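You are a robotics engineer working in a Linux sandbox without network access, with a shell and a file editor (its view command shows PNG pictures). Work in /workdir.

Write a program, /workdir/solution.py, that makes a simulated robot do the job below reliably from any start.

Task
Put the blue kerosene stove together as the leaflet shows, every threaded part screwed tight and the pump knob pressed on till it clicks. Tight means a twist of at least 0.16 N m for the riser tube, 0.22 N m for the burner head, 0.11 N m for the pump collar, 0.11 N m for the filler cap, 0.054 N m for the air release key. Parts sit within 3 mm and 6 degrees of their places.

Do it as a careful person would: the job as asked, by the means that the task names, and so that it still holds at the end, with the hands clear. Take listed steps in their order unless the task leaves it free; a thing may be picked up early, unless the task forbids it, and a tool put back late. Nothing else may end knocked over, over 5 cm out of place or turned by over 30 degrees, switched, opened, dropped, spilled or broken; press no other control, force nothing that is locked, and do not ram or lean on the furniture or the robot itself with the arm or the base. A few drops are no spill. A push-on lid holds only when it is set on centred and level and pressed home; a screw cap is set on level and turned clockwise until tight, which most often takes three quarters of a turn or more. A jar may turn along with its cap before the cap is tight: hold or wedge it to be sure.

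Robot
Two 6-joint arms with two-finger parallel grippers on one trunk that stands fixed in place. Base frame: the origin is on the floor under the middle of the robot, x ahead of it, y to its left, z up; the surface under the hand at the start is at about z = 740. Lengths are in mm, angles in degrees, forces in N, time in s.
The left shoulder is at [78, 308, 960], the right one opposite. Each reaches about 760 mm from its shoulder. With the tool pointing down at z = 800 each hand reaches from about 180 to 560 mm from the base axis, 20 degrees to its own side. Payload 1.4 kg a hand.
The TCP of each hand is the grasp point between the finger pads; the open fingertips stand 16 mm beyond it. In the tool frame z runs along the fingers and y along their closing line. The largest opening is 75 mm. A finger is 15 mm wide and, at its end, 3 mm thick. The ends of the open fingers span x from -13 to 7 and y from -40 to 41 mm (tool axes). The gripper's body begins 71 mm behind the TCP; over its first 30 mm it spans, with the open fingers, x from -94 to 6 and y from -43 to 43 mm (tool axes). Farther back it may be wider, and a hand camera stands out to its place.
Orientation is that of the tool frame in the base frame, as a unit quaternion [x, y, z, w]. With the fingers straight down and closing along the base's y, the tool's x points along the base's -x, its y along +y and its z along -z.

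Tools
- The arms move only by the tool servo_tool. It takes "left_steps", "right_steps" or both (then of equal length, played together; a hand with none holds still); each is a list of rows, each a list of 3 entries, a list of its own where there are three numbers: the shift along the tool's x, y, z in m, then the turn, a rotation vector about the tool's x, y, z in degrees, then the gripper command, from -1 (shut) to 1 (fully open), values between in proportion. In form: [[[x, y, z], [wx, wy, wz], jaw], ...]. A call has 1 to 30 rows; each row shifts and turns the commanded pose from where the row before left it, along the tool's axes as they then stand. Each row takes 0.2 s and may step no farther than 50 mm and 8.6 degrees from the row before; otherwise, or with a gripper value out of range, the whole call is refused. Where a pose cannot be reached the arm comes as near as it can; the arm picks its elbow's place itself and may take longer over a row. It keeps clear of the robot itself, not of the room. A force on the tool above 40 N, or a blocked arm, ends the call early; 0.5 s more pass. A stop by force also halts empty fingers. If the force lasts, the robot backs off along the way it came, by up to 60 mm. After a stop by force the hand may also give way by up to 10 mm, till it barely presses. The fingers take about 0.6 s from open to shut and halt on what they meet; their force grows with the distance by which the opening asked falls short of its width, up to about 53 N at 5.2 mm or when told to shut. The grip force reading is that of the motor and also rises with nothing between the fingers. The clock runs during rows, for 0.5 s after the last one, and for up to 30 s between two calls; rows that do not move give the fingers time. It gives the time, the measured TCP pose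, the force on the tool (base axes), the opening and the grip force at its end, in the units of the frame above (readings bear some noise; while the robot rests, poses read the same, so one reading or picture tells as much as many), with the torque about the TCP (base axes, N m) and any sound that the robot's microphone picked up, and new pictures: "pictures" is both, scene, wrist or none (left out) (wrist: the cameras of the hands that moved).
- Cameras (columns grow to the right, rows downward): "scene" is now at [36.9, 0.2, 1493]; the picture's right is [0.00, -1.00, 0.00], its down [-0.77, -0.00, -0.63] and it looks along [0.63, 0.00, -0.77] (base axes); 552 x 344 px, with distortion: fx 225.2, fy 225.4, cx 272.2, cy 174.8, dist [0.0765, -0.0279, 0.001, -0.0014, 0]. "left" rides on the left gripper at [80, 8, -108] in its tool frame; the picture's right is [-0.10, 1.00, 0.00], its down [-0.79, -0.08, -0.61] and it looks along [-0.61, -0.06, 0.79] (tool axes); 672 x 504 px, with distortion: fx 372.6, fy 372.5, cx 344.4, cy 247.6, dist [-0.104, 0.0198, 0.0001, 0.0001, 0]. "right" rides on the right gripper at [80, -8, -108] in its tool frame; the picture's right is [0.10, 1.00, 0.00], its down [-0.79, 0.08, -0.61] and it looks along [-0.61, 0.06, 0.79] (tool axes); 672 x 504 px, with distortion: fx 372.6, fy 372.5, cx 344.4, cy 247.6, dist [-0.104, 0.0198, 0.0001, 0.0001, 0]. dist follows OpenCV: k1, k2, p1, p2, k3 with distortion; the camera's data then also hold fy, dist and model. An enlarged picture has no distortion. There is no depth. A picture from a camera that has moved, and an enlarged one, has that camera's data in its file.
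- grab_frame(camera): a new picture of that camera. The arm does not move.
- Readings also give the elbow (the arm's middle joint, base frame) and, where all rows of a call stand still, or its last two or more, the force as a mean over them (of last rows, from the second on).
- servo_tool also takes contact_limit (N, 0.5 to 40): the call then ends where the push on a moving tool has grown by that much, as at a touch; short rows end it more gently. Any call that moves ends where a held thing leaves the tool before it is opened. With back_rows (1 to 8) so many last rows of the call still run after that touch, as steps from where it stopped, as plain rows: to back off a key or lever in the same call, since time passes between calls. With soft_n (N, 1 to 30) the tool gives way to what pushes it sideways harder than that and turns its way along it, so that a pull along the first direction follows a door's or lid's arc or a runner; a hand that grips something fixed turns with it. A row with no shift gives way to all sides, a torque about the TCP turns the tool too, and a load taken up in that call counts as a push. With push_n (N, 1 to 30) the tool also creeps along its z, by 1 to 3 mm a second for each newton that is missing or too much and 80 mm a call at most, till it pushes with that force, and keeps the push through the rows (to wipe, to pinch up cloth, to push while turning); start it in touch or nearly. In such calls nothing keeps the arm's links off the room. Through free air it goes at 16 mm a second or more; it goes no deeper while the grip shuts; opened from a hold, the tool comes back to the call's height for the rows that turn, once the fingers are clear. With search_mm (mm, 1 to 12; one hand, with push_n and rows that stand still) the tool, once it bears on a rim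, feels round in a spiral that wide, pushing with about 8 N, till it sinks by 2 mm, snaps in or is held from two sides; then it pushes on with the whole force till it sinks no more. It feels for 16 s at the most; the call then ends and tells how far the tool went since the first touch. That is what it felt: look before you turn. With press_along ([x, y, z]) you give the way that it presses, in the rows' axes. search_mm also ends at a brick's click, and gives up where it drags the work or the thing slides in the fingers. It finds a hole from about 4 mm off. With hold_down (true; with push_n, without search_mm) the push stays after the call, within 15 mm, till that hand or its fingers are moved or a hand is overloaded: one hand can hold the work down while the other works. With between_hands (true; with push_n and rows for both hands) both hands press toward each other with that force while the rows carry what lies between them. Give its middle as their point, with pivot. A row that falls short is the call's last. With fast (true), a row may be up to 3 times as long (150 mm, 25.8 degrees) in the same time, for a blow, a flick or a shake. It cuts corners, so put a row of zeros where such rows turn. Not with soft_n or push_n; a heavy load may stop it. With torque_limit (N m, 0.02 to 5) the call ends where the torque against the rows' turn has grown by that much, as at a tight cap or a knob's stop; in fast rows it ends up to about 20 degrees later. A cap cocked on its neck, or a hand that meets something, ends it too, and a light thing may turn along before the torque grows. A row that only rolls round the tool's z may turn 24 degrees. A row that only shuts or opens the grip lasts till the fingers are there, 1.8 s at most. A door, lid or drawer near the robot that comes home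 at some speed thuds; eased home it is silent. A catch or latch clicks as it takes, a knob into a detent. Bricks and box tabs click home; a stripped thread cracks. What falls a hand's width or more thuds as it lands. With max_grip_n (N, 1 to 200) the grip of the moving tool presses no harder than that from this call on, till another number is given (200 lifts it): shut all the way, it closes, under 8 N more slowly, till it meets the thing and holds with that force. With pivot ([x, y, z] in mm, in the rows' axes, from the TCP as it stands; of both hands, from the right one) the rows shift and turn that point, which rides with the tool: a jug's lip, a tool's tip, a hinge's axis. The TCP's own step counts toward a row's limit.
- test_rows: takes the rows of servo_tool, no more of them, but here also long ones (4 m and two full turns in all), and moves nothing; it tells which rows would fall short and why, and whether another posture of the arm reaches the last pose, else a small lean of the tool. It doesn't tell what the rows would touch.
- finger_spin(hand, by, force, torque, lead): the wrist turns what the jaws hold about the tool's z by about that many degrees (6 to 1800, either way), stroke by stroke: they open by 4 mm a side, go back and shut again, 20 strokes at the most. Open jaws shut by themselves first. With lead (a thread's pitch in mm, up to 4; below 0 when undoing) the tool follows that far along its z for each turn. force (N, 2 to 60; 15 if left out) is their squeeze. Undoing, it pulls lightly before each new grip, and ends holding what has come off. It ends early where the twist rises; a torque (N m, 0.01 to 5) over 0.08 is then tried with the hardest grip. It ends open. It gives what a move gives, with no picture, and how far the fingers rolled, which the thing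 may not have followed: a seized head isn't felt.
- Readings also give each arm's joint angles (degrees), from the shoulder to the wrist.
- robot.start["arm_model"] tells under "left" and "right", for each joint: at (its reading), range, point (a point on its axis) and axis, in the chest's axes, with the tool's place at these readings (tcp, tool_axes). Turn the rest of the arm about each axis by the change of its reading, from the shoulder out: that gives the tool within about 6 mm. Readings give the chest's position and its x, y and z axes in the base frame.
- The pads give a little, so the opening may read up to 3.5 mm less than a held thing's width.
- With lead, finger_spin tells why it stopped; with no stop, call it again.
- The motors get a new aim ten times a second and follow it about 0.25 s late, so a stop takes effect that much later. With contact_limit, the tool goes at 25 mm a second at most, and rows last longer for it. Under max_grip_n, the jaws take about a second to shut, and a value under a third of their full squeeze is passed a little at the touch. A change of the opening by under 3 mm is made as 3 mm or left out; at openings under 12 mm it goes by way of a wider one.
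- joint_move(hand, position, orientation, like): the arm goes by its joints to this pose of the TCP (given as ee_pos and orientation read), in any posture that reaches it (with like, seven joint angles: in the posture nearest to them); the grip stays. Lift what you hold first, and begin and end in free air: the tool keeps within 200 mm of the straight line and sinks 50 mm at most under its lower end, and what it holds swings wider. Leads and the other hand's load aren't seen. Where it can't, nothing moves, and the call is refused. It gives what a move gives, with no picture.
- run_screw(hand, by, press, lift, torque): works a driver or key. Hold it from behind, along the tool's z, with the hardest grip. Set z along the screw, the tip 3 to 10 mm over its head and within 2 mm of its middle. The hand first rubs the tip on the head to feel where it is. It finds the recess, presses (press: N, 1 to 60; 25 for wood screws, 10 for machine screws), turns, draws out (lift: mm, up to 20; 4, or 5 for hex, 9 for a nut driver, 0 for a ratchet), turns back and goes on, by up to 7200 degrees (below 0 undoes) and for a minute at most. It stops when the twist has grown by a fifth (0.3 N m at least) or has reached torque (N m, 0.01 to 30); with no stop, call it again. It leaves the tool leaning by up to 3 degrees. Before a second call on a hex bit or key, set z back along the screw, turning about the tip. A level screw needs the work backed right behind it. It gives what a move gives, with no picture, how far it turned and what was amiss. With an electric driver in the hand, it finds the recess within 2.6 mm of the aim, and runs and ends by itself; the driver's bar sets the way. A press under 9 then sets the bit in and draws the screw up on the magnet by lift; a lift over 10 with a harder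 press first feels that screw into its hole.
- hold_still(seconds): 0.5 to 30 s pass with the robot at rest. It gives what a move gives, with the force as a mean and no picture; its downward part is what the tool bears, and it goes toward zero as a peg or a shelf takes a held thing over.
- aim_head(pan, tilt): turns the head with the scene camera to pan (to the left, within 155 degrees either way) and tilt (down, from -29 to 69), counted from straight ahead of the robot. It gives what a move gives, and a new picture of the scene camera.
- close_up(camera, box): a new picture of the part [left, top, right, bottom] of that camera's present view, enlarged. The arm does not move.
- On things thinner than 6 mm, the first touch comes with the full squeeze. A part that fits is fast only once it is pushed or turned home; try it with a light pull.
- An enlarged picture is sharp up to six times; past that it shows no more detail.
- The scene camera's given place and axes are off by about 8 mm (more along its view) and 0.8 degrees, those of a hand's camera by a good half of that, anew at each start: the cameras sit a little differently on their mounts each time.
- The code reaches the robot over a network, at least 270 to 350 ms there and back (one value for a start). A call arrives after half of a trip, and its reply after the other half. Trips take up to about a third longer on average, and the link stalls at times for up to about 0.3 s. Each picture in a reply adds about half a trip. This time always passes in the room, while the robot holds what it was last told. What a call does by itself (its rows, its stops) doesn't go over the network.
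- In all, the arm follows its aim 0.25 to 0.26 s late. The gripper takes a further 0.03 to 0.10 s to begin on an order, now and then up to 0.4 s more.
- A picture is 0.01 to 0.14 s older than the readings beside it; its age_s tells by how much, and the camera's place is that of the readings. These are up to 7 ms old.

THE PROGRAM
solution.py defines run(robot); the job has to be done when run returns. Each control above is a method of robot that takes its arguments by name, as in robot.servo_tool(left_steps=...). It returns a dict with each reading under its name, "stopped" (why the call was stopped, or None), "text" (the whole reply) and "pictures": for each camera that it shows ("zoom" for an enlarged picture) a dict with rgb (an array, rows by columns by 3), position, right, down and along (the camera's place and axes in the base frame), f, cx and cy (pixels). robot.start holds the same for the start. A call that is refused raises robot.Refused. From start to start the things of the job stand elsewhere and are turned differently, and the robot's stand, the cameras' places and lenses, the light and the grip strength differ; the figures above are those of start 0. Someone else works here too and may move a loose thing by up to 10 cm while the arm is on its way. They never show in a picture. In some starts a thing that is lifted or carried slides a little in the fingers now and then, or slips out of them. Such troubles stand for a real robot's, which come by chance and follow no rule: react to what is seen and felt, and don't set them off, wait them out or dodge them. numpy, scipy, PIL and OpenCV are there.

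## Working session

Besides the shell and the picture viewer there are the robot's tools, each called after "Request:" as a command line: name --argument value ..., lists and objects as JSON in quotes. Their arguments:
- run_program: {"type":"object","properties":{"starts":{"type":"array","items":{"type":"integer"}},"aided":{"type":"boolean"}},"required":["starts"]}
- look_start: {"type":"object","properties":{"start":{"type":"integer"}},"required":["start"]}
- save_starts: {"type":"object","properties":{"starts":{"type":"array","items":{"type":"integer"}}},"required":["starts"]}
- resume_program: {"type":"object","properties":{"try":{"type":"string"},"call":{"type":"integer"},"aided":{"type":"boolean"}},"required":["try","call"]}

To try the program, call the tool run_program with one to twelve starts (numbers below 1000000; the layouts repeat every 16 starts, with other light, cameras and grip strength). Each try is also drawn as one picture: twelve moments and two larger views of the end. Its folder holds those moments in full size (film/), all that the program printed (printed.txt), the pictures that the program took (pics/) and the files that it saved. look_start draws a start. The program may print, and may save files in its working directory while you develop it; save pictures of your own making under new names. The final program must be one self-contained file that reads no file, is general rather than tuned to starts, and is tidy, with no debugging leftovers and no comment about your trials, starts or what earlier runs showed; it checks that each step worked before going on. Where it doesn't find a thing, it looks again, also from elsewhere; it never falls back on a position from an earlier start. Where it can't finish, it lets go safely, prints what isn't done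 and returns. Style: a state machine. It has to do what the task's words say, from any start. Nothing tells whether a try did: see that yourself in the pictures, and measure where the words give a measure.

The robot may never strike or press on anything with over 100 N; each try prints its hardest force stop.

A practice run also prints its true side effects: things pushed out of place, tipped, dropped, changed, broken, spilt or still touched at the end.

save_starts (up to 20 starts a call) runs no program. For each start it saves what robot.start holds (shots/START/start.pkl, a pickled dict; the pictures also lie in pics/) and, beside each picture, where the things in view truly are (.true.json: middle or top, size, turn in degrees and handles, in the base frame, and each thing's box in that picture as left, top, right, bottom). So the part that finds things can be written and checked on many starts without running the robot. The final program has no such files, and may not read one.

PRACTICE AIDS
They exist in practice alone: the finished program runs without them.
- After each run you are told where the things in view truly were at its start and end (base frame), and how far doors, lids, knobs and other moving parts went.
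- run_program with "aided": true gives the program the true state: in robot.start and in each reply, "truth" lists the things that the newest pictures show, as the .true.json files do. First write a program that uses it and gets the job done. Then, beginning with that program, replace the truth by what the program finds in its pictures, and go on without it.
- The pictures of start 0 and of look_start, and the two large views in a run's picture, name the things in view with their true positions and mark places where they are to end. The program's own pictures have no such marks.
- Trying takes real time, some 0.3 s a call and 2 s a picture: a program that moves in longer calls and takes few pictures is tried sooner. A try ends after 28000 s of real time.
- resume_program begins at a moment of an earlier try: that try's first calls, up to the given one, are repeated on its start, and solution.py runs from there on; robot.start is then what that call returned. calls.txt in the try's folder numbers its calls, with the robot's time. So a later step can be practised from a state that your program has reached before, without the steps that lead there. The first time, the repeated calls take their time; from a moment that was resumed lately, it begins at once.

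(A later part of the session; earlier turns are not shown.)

Request:
run_program --starts '[402,407,409,413,403,405,412,400,410,415,431,406]' --aided true

```text
start 402: the program ran to its end; ended at 1301 s after 623 calls; force stops 0; side effects: pstove outer is still touched; picture: runs/023_start402/film.png
truly, at the start (base frame, mm): stove tank middle [589.0, 58.0, 801.0], turned -84.0 degrees; priming cup middle [463.0, -166.0, 746.0], turned -70.0 degrees; inner burner cap middle [527.0, -156.0, 749.0], turned -99.0 degrees; outer burner cap middle [659.0, -222.0, 754.0], turned -100.0 degrees; stove leg middle [483.0, 425.0, 827.0], turned 167.0 degrees; stove leg middle [471.0, 376.0, 827.0], turned 167.0 degrees; stove leg middle [460.0, 327.0, 827.0], turned 167.0 degrees; pot ring middle [645.0, 404.0, 750.0], turned -94.0 degrees; pump plunger middle [434.0, 282.0, 800.0], turned -103.0 degrees; riser tube middle [394.0, -123.0, 769.0], turned -96.0 degrees; burner head middle [421.0, -330.0, 763.0], turned -114.0 degrees; filler cap middle [396.0, 496.0, 752.0], turned -82.0 degrees; air release key middle [523.0, -423.0, 751.0], turned -60.0 degrees; stove leg rack middle [463.0, 352.0, 759.0], turned -103.0 degrees
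truly, at the end (base frame, mm): stove tank middle [333.0, -18.0, 801.0], turned -93.0 degrees; priming cup middle [336.0, 50.0, 822.0], turned -86.0 degrees; inner burner cap middle [336.0, 50.0, 862.0], turned -67.0 degrees; outer burner cap middle [342.0, 55.0, 885.0], turned -94.0 degrees; stove leg middle [483.0, 425.0, 827.0], turned 167.0 degrees; stove leg middle [471.0, 376.0, 827.0], turned 167.0 degrees; stove leg middle [460.0, 327.0, 827.0], turned 167.0 degrees; pot ring middle [645.0, 404.0, 750.0], turned -94.0 degrees; pump plunger middle [434.0, 282.0, 800.0], turned -103.0 degrees; riser tube middle [336.0, 51.0, 799.0], turned -107.0 degrees; burner head middle [336.0, 50.0, 841.0], turned -2.0 degrees; filler cap middle [396.0, 496.0, 752.0], turned -82.0 degrees; air release key middle [523.0, -423.0, 751.0], turned -60.0 degrees; stove leg rack middle [463.0, 352.0, 759.0], turned -103.0 degrees
Setback: the priming cup is not where it was
Setback: the priming cup has slipped in the fingers

start 407: the program ran to its end; ended at 1300 s after 612 calls; force stops 0; side effects: pstove outer is still touched; picture: runs/023_start407/film.png
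truly, at the start (base frame, mm): stove tank middle [653.0, 39.0, 801.0], turned -89.0 degrees; priming cup middle [504.0, -244.0, 746.0], turned -95.0 degrees; inner burner cap middle [569.0, -225.0, 749.0], turned -124.0 degrees; outer burner cap middle [622.0, -281.0, 754.0], turned -103.0 degrees; stove leg middle [431.0, 347.0, 827.0], turned 169.0 degrees; stove leg middle [422.0, 298.0, 827.0], turned 169.0 degrees; stove leg middle [412.0, 249.0, 827.0], turned 169.0 degrees; pot ring middle [598.0, 310.0, 750.0], turned -84.0 degrees; pump plunger middle [388.0, 203.0, 800.0], turned -101.0 degrees; riser tube middle [468.0, -138.0, 769.0], turned -57.0 degrees; burner head middle [381.0, -203.0, 763.0], turned -55.0 degrees; pump collar middle [553.0, -322.0, 747.0], turned -79.0 degrees; pump knob middle [657.0, -357.0, 751.0], turned -89.0 degrees; filler cap middle [357.0, 450.0, 752.0], turned -71.0 degrees; air release key middle [470.0, -425.0, 751.0], turned -104.0 degrees; stove leg rack middle [415.0, 274.0, 759.0], turned -101.0 degrees
truly, at the end (base frame, mm): stove tank middle [329.0, -21.0, 801.0], turned -85.0 degrees; priming cup middle [323.0, 47.0, 822.0], turned -72.0 degrees; inner burner cap middle [323.0, 48.0, 861.0], turned -85.0 degrees; outer burner cap middle [344.0, 37.0, 900.0], turned -71.0 degrees; stove leg middle [431.0, 347.0, 827.0], turned 169.0 degrees; stove leg middle [422.0, 298.0, 827.0], turned 169.0 degrees; stove leg middle [412.0, 249.0, 827.0], turned 169.0 degrees; pot ring middle [598.0, 310.0, 750.0], turned -84.0 degrees; pump plunger middle [388.0, 203.0, 800.0], turned -101.0 degrees; riser tube middle [323.0, 48.0, 799.0], turned -39.0 degrees; burner head middle [323.0, 48.0, 841.0], turned -35.0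 degrees; filler cap middle [357.0, 450.0, 752.0], turned -71.0 degrees; air release key middle [470.0, -425.0, 751.0], turned -104.0 degrees; stove leg rack middle [415.0, 274.0, 759.0], turned -101.0 degrees

start 409: the program ran to its end; ended at 1297 s after 623 calls; force stops 0; side effects: none; picture: runs/023_start409/film.png
truly, at the start (base frame, mm): stove tank middle [514.0, 34.0, 801.0], turned -91.0 degrees; priming cup middle [358.0, -139.0, 746.0], turned -127.0 degrees; inner burner cap middle [528.0, -219.0, 749.0], turned -106.0 degrees; outer burner cap middle [579.0, -263.0, 754.0], turned -92.0 degrees; stove leg middle [446.0, 420.0, 827.0], turned -176.0 degrees; stove leg middle [450.0, 370.0, 827.0], turned -176.0 degrees; stove leg middle [453.0, 320.0, 827.0], turned -176.0 degrees; pot ring middle [607.0, 296.0, 750.0], turned -90.0 degrees; pump plunger middle [442.0, 269.0, 800.0], turned -86.0 degrees; riser tube middle [450.0, -163.0, 769.0], turned -98.0 degrees; burner head middle [391.0, -292.0, 763.0], turned -76.0 degrees; pump collar middle [530.0, -356.0, 747.0], turned -90.0 degrees; pump knob middle [688.0, -223.0, 751.0], turned -80.0 degrees; filler cap middle [618.0, 496.0, 752.0], turned -97.0 degrees; air release key middle [468.0, -268.0, 751.0], turned -86.0 degrees; stove leg rack middle [449.0, 345.0, 759.0], turned -86.0 degrees
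truly, at the end (base frame, mm): stove tank middle [324.0, -21.0, 801.0], turned -88.0 degrees; priming cup middle [322.0, 47.0, 822.0], turned -140.0 degrees; inner burner cap middle [322.0, 49.0, 861.0], turned -104.0 degrees; outer burner cap middle [322.0, 47.0, 866.0], turned 76.0 degrees; stove leg middle [446.0, 420.0, 827.0], turned -176.0 degrees; stove leg middle [450.0, 370.0, 827.0], turned -176.0 degrees; stove leg middle [453.0, 320.0, 827.0], turned -176.0 degrees; pot ring middle [607.0, 296.0, 750.0], turned -90.0 degrees; pump plunger middle [442.0, 269.0, 800.0], turned -86.0 degrees; riser tube middle [322.0, 48.0, 799.0], turned -102.0 degrees; burner head middle [322.0, 48.0, 841.0], turned -43.0 degrees; pump collar middle [530.0, -356.0, 747.0], turned -90.0 degrees; pump knob middle [688.0, -223.0, 751.0], turned -80.0 degrees; filler cap middle [618.0, 496.0, 752.0], turned -97.0 degrees; air release key middle [468.0, -268.0, 751.0], turned -86.0 degrees; stove leg rack middle [449.0, 345.0, 759.0], turned -86.0 degrees
The stove is put together.

start 413: the program ran to its end; ended at 1249 s after 614 calls; force stops 0; side effects: none; picture: runs/023_start413/film.png
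truly, at the start (base frame, mm): stove tank middle [576.0, 35.0, 801.0], turned -95.0 degrees; priming cup middle [391.0, -206.0, 746.0], turned -54.0 degrees; inner burner cap middle [541.0, -165.0, 749.0], turned -73.0 degrees; outer burner cap middle [568.0, -236.0, 754.0], turned -99.0 degrees; stove leg middle [394.0, 404.0, 827.0], turned 168.0 degrees; stove leg middle [384.0, 355.0, 827.0], turned 168.0 degrees; stove leg middle [374.0, 306.0, 827.0], turned 168.0 degrees; pot ring middle [554.0, 332.0, 750.0], turned -95.0 degrees; pump plunger middle [349.0, 260.0, 800.0], turned -102.0 degrees; riser tube middle [398.0, -139.0, 769.0], turned -89.0 degrees; burner head middle [487.0, -322.0, 763.0], turned -81.0 degrees; pump collar middle [459.0, -244.0, 747.0], turned -85.0 degrees; pump knob middle [733.0, -267.0, 751.0], turned -125.0 degrees; filler cap middle [479.0, 540.0, 752.0], turned -91.0 degrees; air release key middle [590.0, -389.0, 751.0], turned -103.0 degrees; stove leg rack middle [377.0, 331.0, 759.0], turned -102.0 degrees
truly, at the end (base frame, mm): stove tank middle [319.0, -20.0, 801.0], turned -89.0 degrees; priming cup middle [318.0, 48.0, 822.0], turned 23.0 degrees; inner burner cap middle [318.0, 49.0, 861.0], turned -26.0 degrees; outer burner cap middle [317.0, 47.0, 866.0], turned -17.0 degrees; stove leg middle [394.0, 404.0, 827.0], turned 168.0 degrees; stove leg middle [384.0, 355.0, 827.0], turned 168.0 degrees; stove leg middle [374.0, 306.0, 827.0], turned 168.0 degrees; pot ring middle [554.0, 332.0, 750.0], turned -95.0 degrees; pump plunger middle [349.0, 260.0, 800.0], turned -102.0 degrees; riser tube middle [318.0, 49.0, 799.0], turned -105.0 degrees; burner head middle [318.0, 49.0, 841.0], turned -46.0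 degrees; pump collar middle [459.0, -244.0, 747.0], turned -85.0 degrees; pump knob middle [733.0, -267.0, 751.0], turned -125.0 degrees; filler cap middle [479.0, 540.0, 752.0], turned -91.0 degrees; air release key middle [590.0, -389.0, 751.0], turned -103.0 degrees; stove leg rack middle [377.0, 331.0, 759.0], turned -102.0 degrees
Setback: the riser tube has slipped in the fingers
The stove is put together.

start 403: the program ran to its end; ended at 1301 s after 646 calls; force stops 0; side effects: pstove gland is still touched; picture: runs/023_start403/film.png
truly, at the start (base frame, mm): stove tank middle [540.0, 37.0, 801.0], turned -92.0 degrees; priming cup middle [486.0, -247.0, 746.0], turned -85.0 degrees; inner burner cap middle [492.0, -185.0, 749.0], turned -72.0 degrees; outer burner cap middle [612.0, -199.0, 754.0], turned -90.0 degrees; stove leg middle [515.0, 400.0, 827.0], turned 154.0 degrees; stove leg middle [493.0, 356.0, 827.0], turned 154.0 degrees; stove leg middle [471.0, 311.0, 827.0], turned 154.0 degrees; pot ring middle [665.0, 354.0, 750.0], turned -76.0 degrees; pump plunger middle [436.0, 272.0, 800.0], turned -116.0 degrees; riser tube middle [421.0, -170.0, 769.0], turned -75.0 degrees; burner head middle [407.0, -235.0, 763.0], turned -109.0 degrees; pump collar middle [483.0, -321.0, 747.0], turned -63.0 degrees; pump knob middle [587.0, -301.0, 751.0], turned -83.0 degrees; filler cap middle [424.0, 492.0, 752.0], turned -105.0 degrees; air release key middle [403.0, -371.0, 751.0], turned -54.0 degrees; stove leg rack middle [480.0, 334.0, 759.0], turned -116.0 degrees
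truly, at the end (base frame, mm): stove tank middle [372.0, -46.0, 801.0], turned -78.0 degrees; priming cup middle [486.0, -247.0, 746.0], turned -85.0 degrees; inner burner cap middle [492.0, -185.0, 749.0], turned -72.0 degrees; outer burner cap middle [612.0, -199.0, 754.0], turned -90.0 degrees; stove leg middle [515.0, 400.0, 827.0], turned 154.0 degrees; stove leg middle [493.0, 355.0, 827.0], turned 154.0 degrees; stove leg middle [471.0, 310.0, 827.0], turned 154.0 degrees; pot ring middle [665.0, 354.0, 750.0], turned -76.0 degrees; pump plunger middle [420.0, -135.0, 850.0], turned 169.0 degrees; riser tube middle [306.0, -420.0, 769.0], turned -59.0 degrees; burner head middle [337.0, -298.0, 763.0], turned -151.0 degrees; pump collar middle [420.0, -135.0, 863.0], turned -49.0 degrees; pump knob middle [587.0, -301.0, 751.0], turned -83.0 degrees; filler cap middle [424.0, 492.0, 752.0], turned -105.0 degrees; air release key middle [403.0, -371.0, 751.0], turned -54.0 degrees; stove leg rack middle [480.0, 334.0, 759.0], turned -116.0 degrees
Setback: the filler cap is out of reach
Setback: the filler cap is out of reach
Setback: the filler cap is out of reach
Setback: the filler cap is out of reach
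Setback: the filler cap is out of reach
Setback: the filler cap is out of reach
Setback: the filler cap is out of reach
Not done: filler cap, air release key, pump plunger, pump collar, pump knob
Setback: the pump collar does not go in
Setback: the pump collar does not go in
Setback: the pump collar does not go in

start 405: the program ran to its end; ended at 1300 s after 657 calls; force stops 0; side effects: pstove gland is still touched; picture: runs/023_start405/film.png
truly, at the start (base frame, mm): stove tank middle [539.0, -1.0, 801.0], turned -99.0 degrees; priming cup middle [384.0, -223.0, 746.0], turned -105.0 degrees; inner burner cap middle [566.0, -206.0, 749.0], turned -73.0 degrees; outer burner cap middle [460.0, -213.0, 754.0], turned -88.0 degrees; stove leg middle [496.0, 373.0, 827.0], turned -180.0 degrees; stove leg middle [496.0, 323.0, 827.0], turned -180.0 degrees; stove leg middle [496.0, 273.0, 827.0], turned -180.0 degrees; pot ring middle [666.0, 331.0, 750.0], turned -96.0 degrees; pump plunger middle [481.0, 223.0, 800.0], turned -90.0 degrees; riser tube middle [388.0, -134.0, 769.0], turned -84.0 degrees; burner head middle [464.0, -365.0, 763.0], turned -93.0 degrees; pump collar middle [594.0, -320.0, 747.0], turned -110.0 degrees; pump knob middle [589.0, -263.0, 751.0], turned -129.0 degrees; filler cap middle [590.0, 489.0, 752.0], turned -56.0 degrees; air release key middle [518.0, -492.0, 751.0], turned -111.0 degrees; stove leg rack middle [493.0, 298.0, 759.0], turned -90.0 degrees
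truly, at the end (base frame, mm): stove tank middle [351.0, -46.0, 801.0], turned -78.0 degrees; priming cup middle [363.0, -316.0, 746.0], turned -125.0 degrees; inner burner cap middle [566.0, -206.0, 749.0], turned -73.0 degrees; outer burner cap middle [497.0, -263.0, 754.0], turned -24.0 degrees; stove leg middle [496.0, 373.0, 827.0], turned -180.0 degrees; stove leg middle [496.0, 323.0, 827.0], turned -180.0 degrees; stove leg middle [496.0, 273.0, 827.0], turned -180.0 degrees; pot ring middle [666.0, 331.0, 750.0], turned -96.0 degrees; pump plunger middle [400.0, -134.0, 850.0], turned 174.0 degrees; riser tube middle [288.0, -405.0, 769.0], turned -61.0 degrees; burner head middle [464.0, -365.0, 763.0], turned -93.0 degrees; pump collar middle [398.0, -138.0, 896.0], turned -68.0 degrees; pump knob middle [323.0, -512.0, 751.0], turned -168.0 degrees; filler cap middle [373.0, -143.0, 857.0], turned 165.0 degrees; air release key middle [518.0, -492.0, 751.0], turned -111.0 degrees; stove leg rack middle [493.0, 298.0, 759.0], turned -90.0 degrees
Setback: the filler cap does not go in
Setback: the filler cap does not go in
Setback: the filler cap does not go in
Setback: the fingers have lost the filler cap
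Setback: the fingers have lost the filler cap
Setback: the filler cap is not on the stove
Not done: filler cap, air release key, pump plunger, pump collar, pump knob

start 412: the program ran to its end; ended at 1302 s after 708 calls; force stops 0; side effects: pstove plunger is still touched; picture: runs/023_start412/film.png
truly, at the start (base frame, mm): stove tank middle [609.0, 54.0, 801.0], turned -93.0 degrees; priming cup middle [447.0, -178.0, 746.0], turned -95.0 degrees; inner burner cap middle [534.0, -149.0, 749.0], turned -57.0 degrees; outer burner cap middle [563.0, -246.0, 754.0], turned -53.0 degrees; stove leg middle [400.0, 423.0, 827.0], turned -160.0 degrees; stove leg middle [417.0, 376.0, 827.0], turned -160.0 degrees; stove leg middle [435.0, 329.0, 827.0], turned -160.0 degrees; pot ring middle [650.0, 347.0, 750.0], turned -72.0 degrees; pump plunger middle [438.0, 277.0, 800.0], turned -70.0 degrees; riser tube middle [604.0, -174.0, 769.0], turned -66.0 degrees; burner head middle [368.0, -241.0, 763.0], turned -70.0 degrees; pump collar middle [478.0, -298.0, 747.0], turned -75.0 degrees; pump knob middle [661.0, -190.0, 751.0], turned -116.0 degrees; filler cap middle [495.0, 520.0, 752.0], turned -58.0 degrees; air release key middle [571.0, -325.0, 751.0], turned -76.0 degrees; stove leg rack middle [424.0, 351.0, 759.0], turned -70.0 degrees
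truly, at the end (base frame, mm): stove tank middle [318.0, -30.0, 801.0], turned -97.0 degrees; priming cup middle [447.0, -178.0, 746.0], turned -95.0 degrees; inner burner cap middle [534.0, -149.0, 749.0], turned -57.0 degrees; outer burner cap middle [563.0, -246.0, 754.0], turned -53.0 degrees; pot ring middle [650.0, 347.0, 750.0], turned -72.0 degrees; pump plunger middle [333.0, -131.0, 925.0], turned 156.0 degrees; riser tube middle [604.0, -174.0, 769.0], turned -66.0 degrees; burner head middle [368.0, -241.0, 763.0], turned -70.0 degrees; pump collar middle [316.0, -353.0, 747.0], turned -112.0 degrees; pump knob middle [503.0, -416.0, 751.0], turned -135.0 degrees; filler cap middle [456.0, -81.0, 752.0], turned -120.0 degrees; air release key middle [571.0, -325.0, 751.0], turned -76.0 degrees
Setback: the pump collar is not where it was
Setback: the filler cap does not go in
Setback: the filler cap does not go in
Setback: the filler cap does not go in
Setback: the filler cap does not go in
Setback: the filler cap does not go in
Setback: the filler cap does not go in
Setback: the filler cap does not go in
Not done: filler cap, air release key, pump plunger, pump collar, pump knob

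start 400: the program ran to its end; ended at 428 s after 226 calls; force stops 0; side effects: none; picture: runs/023_start400/film.png
truly, at the start (base frame, mm): stove tank middle [518.0, 37.0, 801.0], turned -97.0 degrees; priming cup middle [452.0, -246.0, 746.0], turned -87.0 degrees; inner burner cap middle [618.0, -169.0, 749.0], turned -102.0 degrees; outer burner cap middle [583.0, -254.0, 754.0], turned -79.0 degrees; stove leg middle [402.0, 407.0, 827.0], turned -170.0 degrees; stove leg middle [411.0, 358.0, 827.0], turned -170.0 degrees; stove leg middle [419.0, 309.0, 827.0], turned -170.0 degrees; pot ring middle [617.0, 382.0, 750.0], turned -77.0 degrees; pump plunger middle [413.0, 257.0, 800.0], turned -80.0 degrees; riser tube middle [443.0, -183.0, 769.0], turned -75.0 degrees; burner head middle [435.0, -328.0, 763.0], turned -77.0 degrees; pump collar middle [522.0, -309.0, 747.0], turned -69.0 degrees; pump knob middle [679.0, -345.0, 751.0], turned -121.0 degrees; filler cap middle [401.0, 504.0, 752.0], turned -72.0 degrees; air release key middle [548.0, -362.0, 751.0], turned -83.0 degrees; stove leg rack middle [412.0, 333.0, 759.0], turned -80.0 degrees
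truly, at the end (base frame, mm): stove tank middle [310.0, -27.0, 801.0], turned -90.0 degrees; priming cup middle [452.0, -246.0, 746.0], turned -87.0 degrees; inner burner cap middle [618.0, -169.0, 749.0], turned -102.0 degrees; outer burner cap middle [583.0, -254.0, 754.0], turned -79.0 degrees; stove leg middle [364.0, 10.0, 827.0], turned -30.0 degrees; stove leg middle [465.0, 359.0, 764.0], turned 10.0 degrees; stove leg middle [254.0, 9.0, 827.0], turned -150.0 degrees; pot ring middle [617.0, 382.0, 750.0], turned -77.0 degrees; pump plunger middle [339.0, -123.0, 850.0], turned -135.0 degrees; riser tube middle [443.0, -183.0, 769.0], turned -75.0 degrees; burner head middle [435.0, -328.0, 763.0], turned -77.0 degrees; pump collar middle [522.0, -309.0, 747.0], turned -69.0 degrees; pump knob middle [679.0, -345.0, 751.0], turned -121.0 degrees; filler cap middle [401.0, 504.0, 752.0], turned -72.0 degrees; air release key middle [548.0, -362.0, 751.0], turned -83.0 degrees; stove leg rack middle [412.0, 333.0, 759.0], turned -80.0 degrees
Setback: the leg has slipped in the fingers
Setback: the leg has slipped in the fingers
Setback: the leg has slipped in the fingers
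Setback: the fingers have missed the leg
Setback: the leg is out of reach
Setback: the leg is out of reach
Setback: the leg is out of reach
Setback: the leg is out of reach
Setback: the leg is out of reach
Setback: the leg is out of reach
Setback: the leg is out of reach
Not done: leg, pot ring, pump plunger
The stove is put together.

start 410: the program ran to its end; ended at 961 s after 496 calls; force stops 2, the hardest at 47 N; side effects: none; picture: runs/023_start410/film.png
truly, at the start (base frame, mm): stove tank middle [645.0, 35.0, 801.0], turned -87.0 degrees; priming cup middle [427.0, -234.0, 746.0], turned -108.0 degrees; inner burner cap middle [530.0, -185.0, 749.0], turned -73.0 degrees; outer burner cap middle [629.0, -230.0, 754.0], turned -99.0 degrees; stove leg middle [390.0, 421.0, 827.0], turned -167.0 degrees; stove leg middle [401.0, 372.0, 827.0], turned -167.0 degrees; stove leg middle [412.0, 324.0, 827.0], turned -167.0 degrees; pot ring middle [618.0, 333.0, 750.0], turned -111.0 degrees; pump plunger middle [409.0, 272.0, 800.0], turned -77.0 degrees; riser tube middle [471.0, -167.0, 769.0], turned -127.0 degrees; burner head middle [489.0, -317.0, 763.0], turned -97.0 degrees; pump collar middle [561.0, -267.0, 747.0], turned -66.0 degrees; filler cap middle [385.0, 504.0, 752.0], turned -72.0 degrees; air release key middle [431.0, -345.0, 751.0], turned -105.0 degrees; stove leg rack middle [404.0, 347.0, 759.0], turned -77.0 degrees
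truly, at the end (base frame, mm): stove tank middle [330.0, -15.0, 801.0], turned -87.0 degrees; priming cup middle [427.0, -234.0, 746.0], turned -108.0 degrees; inner burner cap middle [530.0, -185.0, 749.0], turned -73.0 degrees; outer burner cap middle [629.0, -230.0, 754.0], turned -99.0 degrees; stove leg middle [383.0, 25.0, 827.0], turned -27.0 degrees; stove leg middle [323.0, 118.0, 827.0], turned 93.0 degrees; stove leg middle [272.0, 18.0, 827.0], turned -147.0 degrees; pot ring middle [323.0, 52.0, 902.0], turned -176.0 degrees; pump plunger middle [365.0, -110.0, 850.0], turned -88.0 degrees; riser tube middle [471.0, -167.0, 769.0], turned -127.0 degrees; burner head middle [489.0, -317.0, 763.0], turned -97.0 degrees; pump collar middle [561.0, -267.0, 747.0], turned -66.0 degrees; pump knob middle [559.0, -349.0, 751.0], turned -54.0 degrees; filler cap middle [385.0, 504.0, 752.0], turned -72.0 degrees; air release key middle [431.0, -345.0, 751.0], turned -105.0 degrees; stove leg rack middle [404.0, 347.0, 759.0], turned -77.0 degrees
Setback: the pump plunger has slipped in the fingers
Setback: the pump plunger has slipped in the fingers
Setback: the leg has slipped in the fingers
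Setback: the leg has slipped in the fingers
Setback: the leg has slipped in the fingers
Setback: the fingers have missed the leg
Setback: the leg is not where it seemed to be
Setback: the leg is not where it seemed to be
Setback: the leg has slipped in the fingers
Setback: the leg does not go in
Setback: the leg does not slide down
The stove is put together.

start 415: the program ran to its end; ended at 1257 s after 647 calls; force stops 0; side effects: none; picture: runs/023_start415/film.png
truly, at the start (base frame, mm): stove tank middle [607.0, -55.0, 801.0], turned -85.0 degrees; priming cup middle [442.0, -309.0, 746.0], turned -74.0 degrees; inner burner cap middle [504.0, -273.0, 749.0], turned -91.0 degrees; outer burner cap middle [619.0, -292.0, 754.0], turned -125.0 degrees; stove leg middle [472.0, 333.0, 827.0], turned -179.0 degrees; stove leg middle [473.0, 283.0, 827.0], turned -180.0 degrees; stove leg middle [473.0, 233.0, 827.0], turned -180.0 degrees; pot ring middle [618.0, 222.0, 750.0], turned -106.0 degrees; pump plunger middle [458.0, 183.0, 800.0], turned -89.0 degrees; riser tube middle [398.0, -132.0, 769.0], turned -94.0 degrees; burner head middle [434.0, -423.0, 763.0], turned -108.0 degrees; pump collar middle [534.0, -338.0, 747.0], turned -99.0 degrees; pump knob middle [794.0, -307.0, 751.0], turned -115.0 degrees; filler cap middle [373.0, 301.0, 752.0], turned -92.0 degrees; air release key middle [538.0, -413.0, 751.0], turned -111.0 degrees; stove leg rack middle [470.0, 258.0, 759.0], turned -89.0 degrees
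truly, at the end (base frame, mm): stove tank middle [331.0, -22.0, 801.0], turned -86.0 degrees; priming cup middle [555.0, -338.0, 746.0], turned -86.0 degrees; inner burner cap middle [372.0, -301.0, 751.0], turned 171.0 degrees; outer burner cap middle [552.0, -153.0, 754.0], turned 143.0 degrees; stove leg middle [475.0, 333.0, 827.0], turned -180.0 degrees; stove leg middle [476.0, 283.0, 827.0], turned -180.0 degrees; stove leg middle [475.0, 233.0, 827.0], turned -180.0 degrees; pot ring middle [618.0, 222.0, 750.0], turned -106.0 degrees; pump plunger middle [460.0, 183.0, 800.0], turned -90.0 degrees; riser tube middle [468.0, -421.0, 753.0], turned -111.0 degrees; burner head middle [343.0, -480.0, 763.0], turned -112.0 degrees; pump collar middle [439.0, -257.0, 747.0], turned -106.0 degrees; pump knob middle [429.0, -549.0, 751.0], turned -169.0 degrees; filler cap middle [386.0, 466.0, 752.0], turned 58.0 degrees; air release key middle [525.0, -449.0, 752.0], turned -18.0 degrees; stove leg rack middle [472.0, 258.0, 759.0], turned -90.0 degrees
The stove is put together.

start 431: the program ran to its end; ended at 1303 s after 677 calls; force stops 7, the hardest at 48 N; side effects: none; picture: runs/023_start431/film.png
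truly, at the start (base frame, mm): stove tank middle [607.0, -55.0, 801.0], turned -85.0 degrees; priming cup middle [442.0, -309.0, 746.0], turned -74.0 degrees; inner burner cap middle [504.0, -273.0, 749.0], turned -91.0 degrees; outer burner cap middle [619.0, -292.0, 754.0], turned -125.0 degrees; stove leg middle [472.0, 333.0, 827.0], turned -179.0 degrees; stove leg middle [473.0, 283.0, 827.0], turned -180.0 degrees; stove leg middle [473.0, 233.0, 827.0], turned -180.0 degrees; pot ring middle [618.0, 222.0, 750.0], turned -106.0 degrees; pump plunger middle [458.0, 183.0, 800.0], turned -89.0 degrees; riser tube middle [398.0, -132.0, 769.0], turned -94.0 degrees; burner head middle [434.0, -423.0, 763.0], turned -108.0 degrees; pump collar middle [534.0, -338.0, 747.0], turned -99.0 degrees; pump knob middle [794.0, -307.0, 751.0], turned -115.0 degrees; filler cap middle [373.0, 301.0, 752.0], turned -92.0 degrees; air release key middle [538.0, -413.0, 751.0], turned -111.0 degrees; stove leg rack middle [470.0, 258.0, 759.0], turned -89.0 degrees
truly, at the end (base frame, mm): stove tank middle [330.0, -23.0, 801.0], turned -86.0 degrees; priming cup middle [526.0, -291.0, 746.0], turned -45.0 degrees; inner burner cap middle [455.0, -186.0, 751.0], turned -71.0 degrees; outer burner cap middle [344.0, -310.0, 754.0], turned -61.0 degrees; stove leg middle [472.0, 333.0, 827.0], turned -179.0 degrees; stove leg middle [473.0, 283.0, 827.0], turned -180.0 degrees; stove leg middle [473.0, 233.0, 827.0], turned -180.0 degrees; pot ring middle [618.0, 222.0, 750.0], turned -106.0 degrees; pump plunger middle [458.0, 183.0, 800.0], turned -89.0 degrees; riser tube middle [457.0, -266.0, 753.0], turned -84.0 degrees; burner head middle [363.0, -440.0, 763.0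], turned -53.0 degrees; pump collar middle [455.0, -391.0, 756.0], turned 172.0 degrees; pump knob middle [495.0, -484.0, 751.0], turned -141.0 degrees; filler cap middle [344.0, 407.0, 752.0], turned -23.0 degrees; stove leg rack middle [470.0, 258.0, 759.0], turned -89.0 degrees

start 406: the program ran to its end; ended at 1152 s after 558 calls; force stops 6, the hardest at 55 N; side effects: none; picture: runs/023_start406/film.png
truly, at the start (base frame, mm): stove tank middle [568.0, 89.0, 801.0], turned -97.0 degrees; priming cup middle [328.0, -86.0, 746.0], turned -88.0 degrees; inner burner cap middle [416.0, -77.0, 749.0], turned -69.0 degrees; outer burner cap middle [587.0, -154.0, 754.0], turned -102.0 degrees; stove leg middle [335.0, 360.0, 827.0], turned -163.0 degrees; stove leg middle [349.0, 312.0, 827.0], turned -163.0 degrees; stove leg middle [364.0, 265.0, 827.0], turned -163.0 degrees; pot ring middle [656.0, 441.0, 750.0], turned -106.0 degrees; pump plunger middle [364.0, 212.0, 800.0], turned -73.0 degrees; riser tube middle [418.0, -128.0, 769.0], turned -113.0 degrees; burner head middle [370.0, -289.0, 763.0], turned -104.0 degrees; pump collar middle [430.0, -180.0, 747.0], turned -92.0 degrees; pump knob middle [677.0, -227.0, 751.0], turned -110.0 degrees; filler cap middle [425.0, 466.0, 752.0], turned -103.0 degrees; air release key middle [376.0, -355.0, 751.0], turned -110.0 degrees; stove leg rack middle [354.0, 288.0, 759.0], turned -73.0 degrees
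truly, at the end (base frame, mm): stove tank middle [568.0, 89.0, 801.0], turned -97.0 degrees; priming cup middle [387.0, -37.0, 746.0], turned -34.0 degrees; inner burner cap middle [371.0, 107.0, 751.0], turned 58.0 degrees; outer burner cap middle [395.0, -294.0, 754.0], turned -108.0 degrees; stove leg middle [335.0, 360.0, 827.0], turned -163.0 degrees; stove leg middle [349.0, 312.0, 827.0], turned -163.0 degrees; stove leg middle [364.0, 265.0, 827.0], turned -163.0 degrees; pot ring middle [656.0, 441.0, 750.0], turned -106.0 degrees; pump plunger middle [364.0, 212.0, 800.0], turned -73.0 degrees; riser tube middle [317.0, -146.0, 769.0], turned 1.0 degrees; burner head middle [519.0, -309.0, 763.0], turned -76.0 degrees; pump collar middle [460.0, -145.0, 747.0], turned -176.0 degrees; pump knob middle [500.0, -444.0, 752.0], turned -167.0 degrees; filler cap middle [442.0, 488.0, 752.0], turned -74.0 degrees; air release key middle [403.0, -408.0, 751.0], turned -23.0 degrees; stove leg rack middle [354.0, 288.0, 759.0], turned -73.0 degrees
The stove is put together.
```

```bash
cd /workdir; ls runs | grep 023; wc -l src/*.py; free -m; nproc
```

```text
023_start400
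023_start402
023_start403
023_start405
023_start406
023_start407
023_start409
023_start410
023_start412
023_start413
023_start415
023_start431
    98 src/a_geom.py
   326 src/b_vision.py
   256 src/c_models.py
   147 src/c_search.py
    56 src/d_chain.py
   184 src/e_arm.py
    51 src/f_belief.py
   208 src/g_bench.py
   249 src/h_hand.py
   302 src/i_plans.py
   173 src/j_skills.py
   376 src/k_fitting.py
   384 src/l_job.py
  2810 total
               total        used        free      shared  buff/cache   available
Mem:            3984         367        3141          13         719        3616
Swap:              0           0           0
2
```

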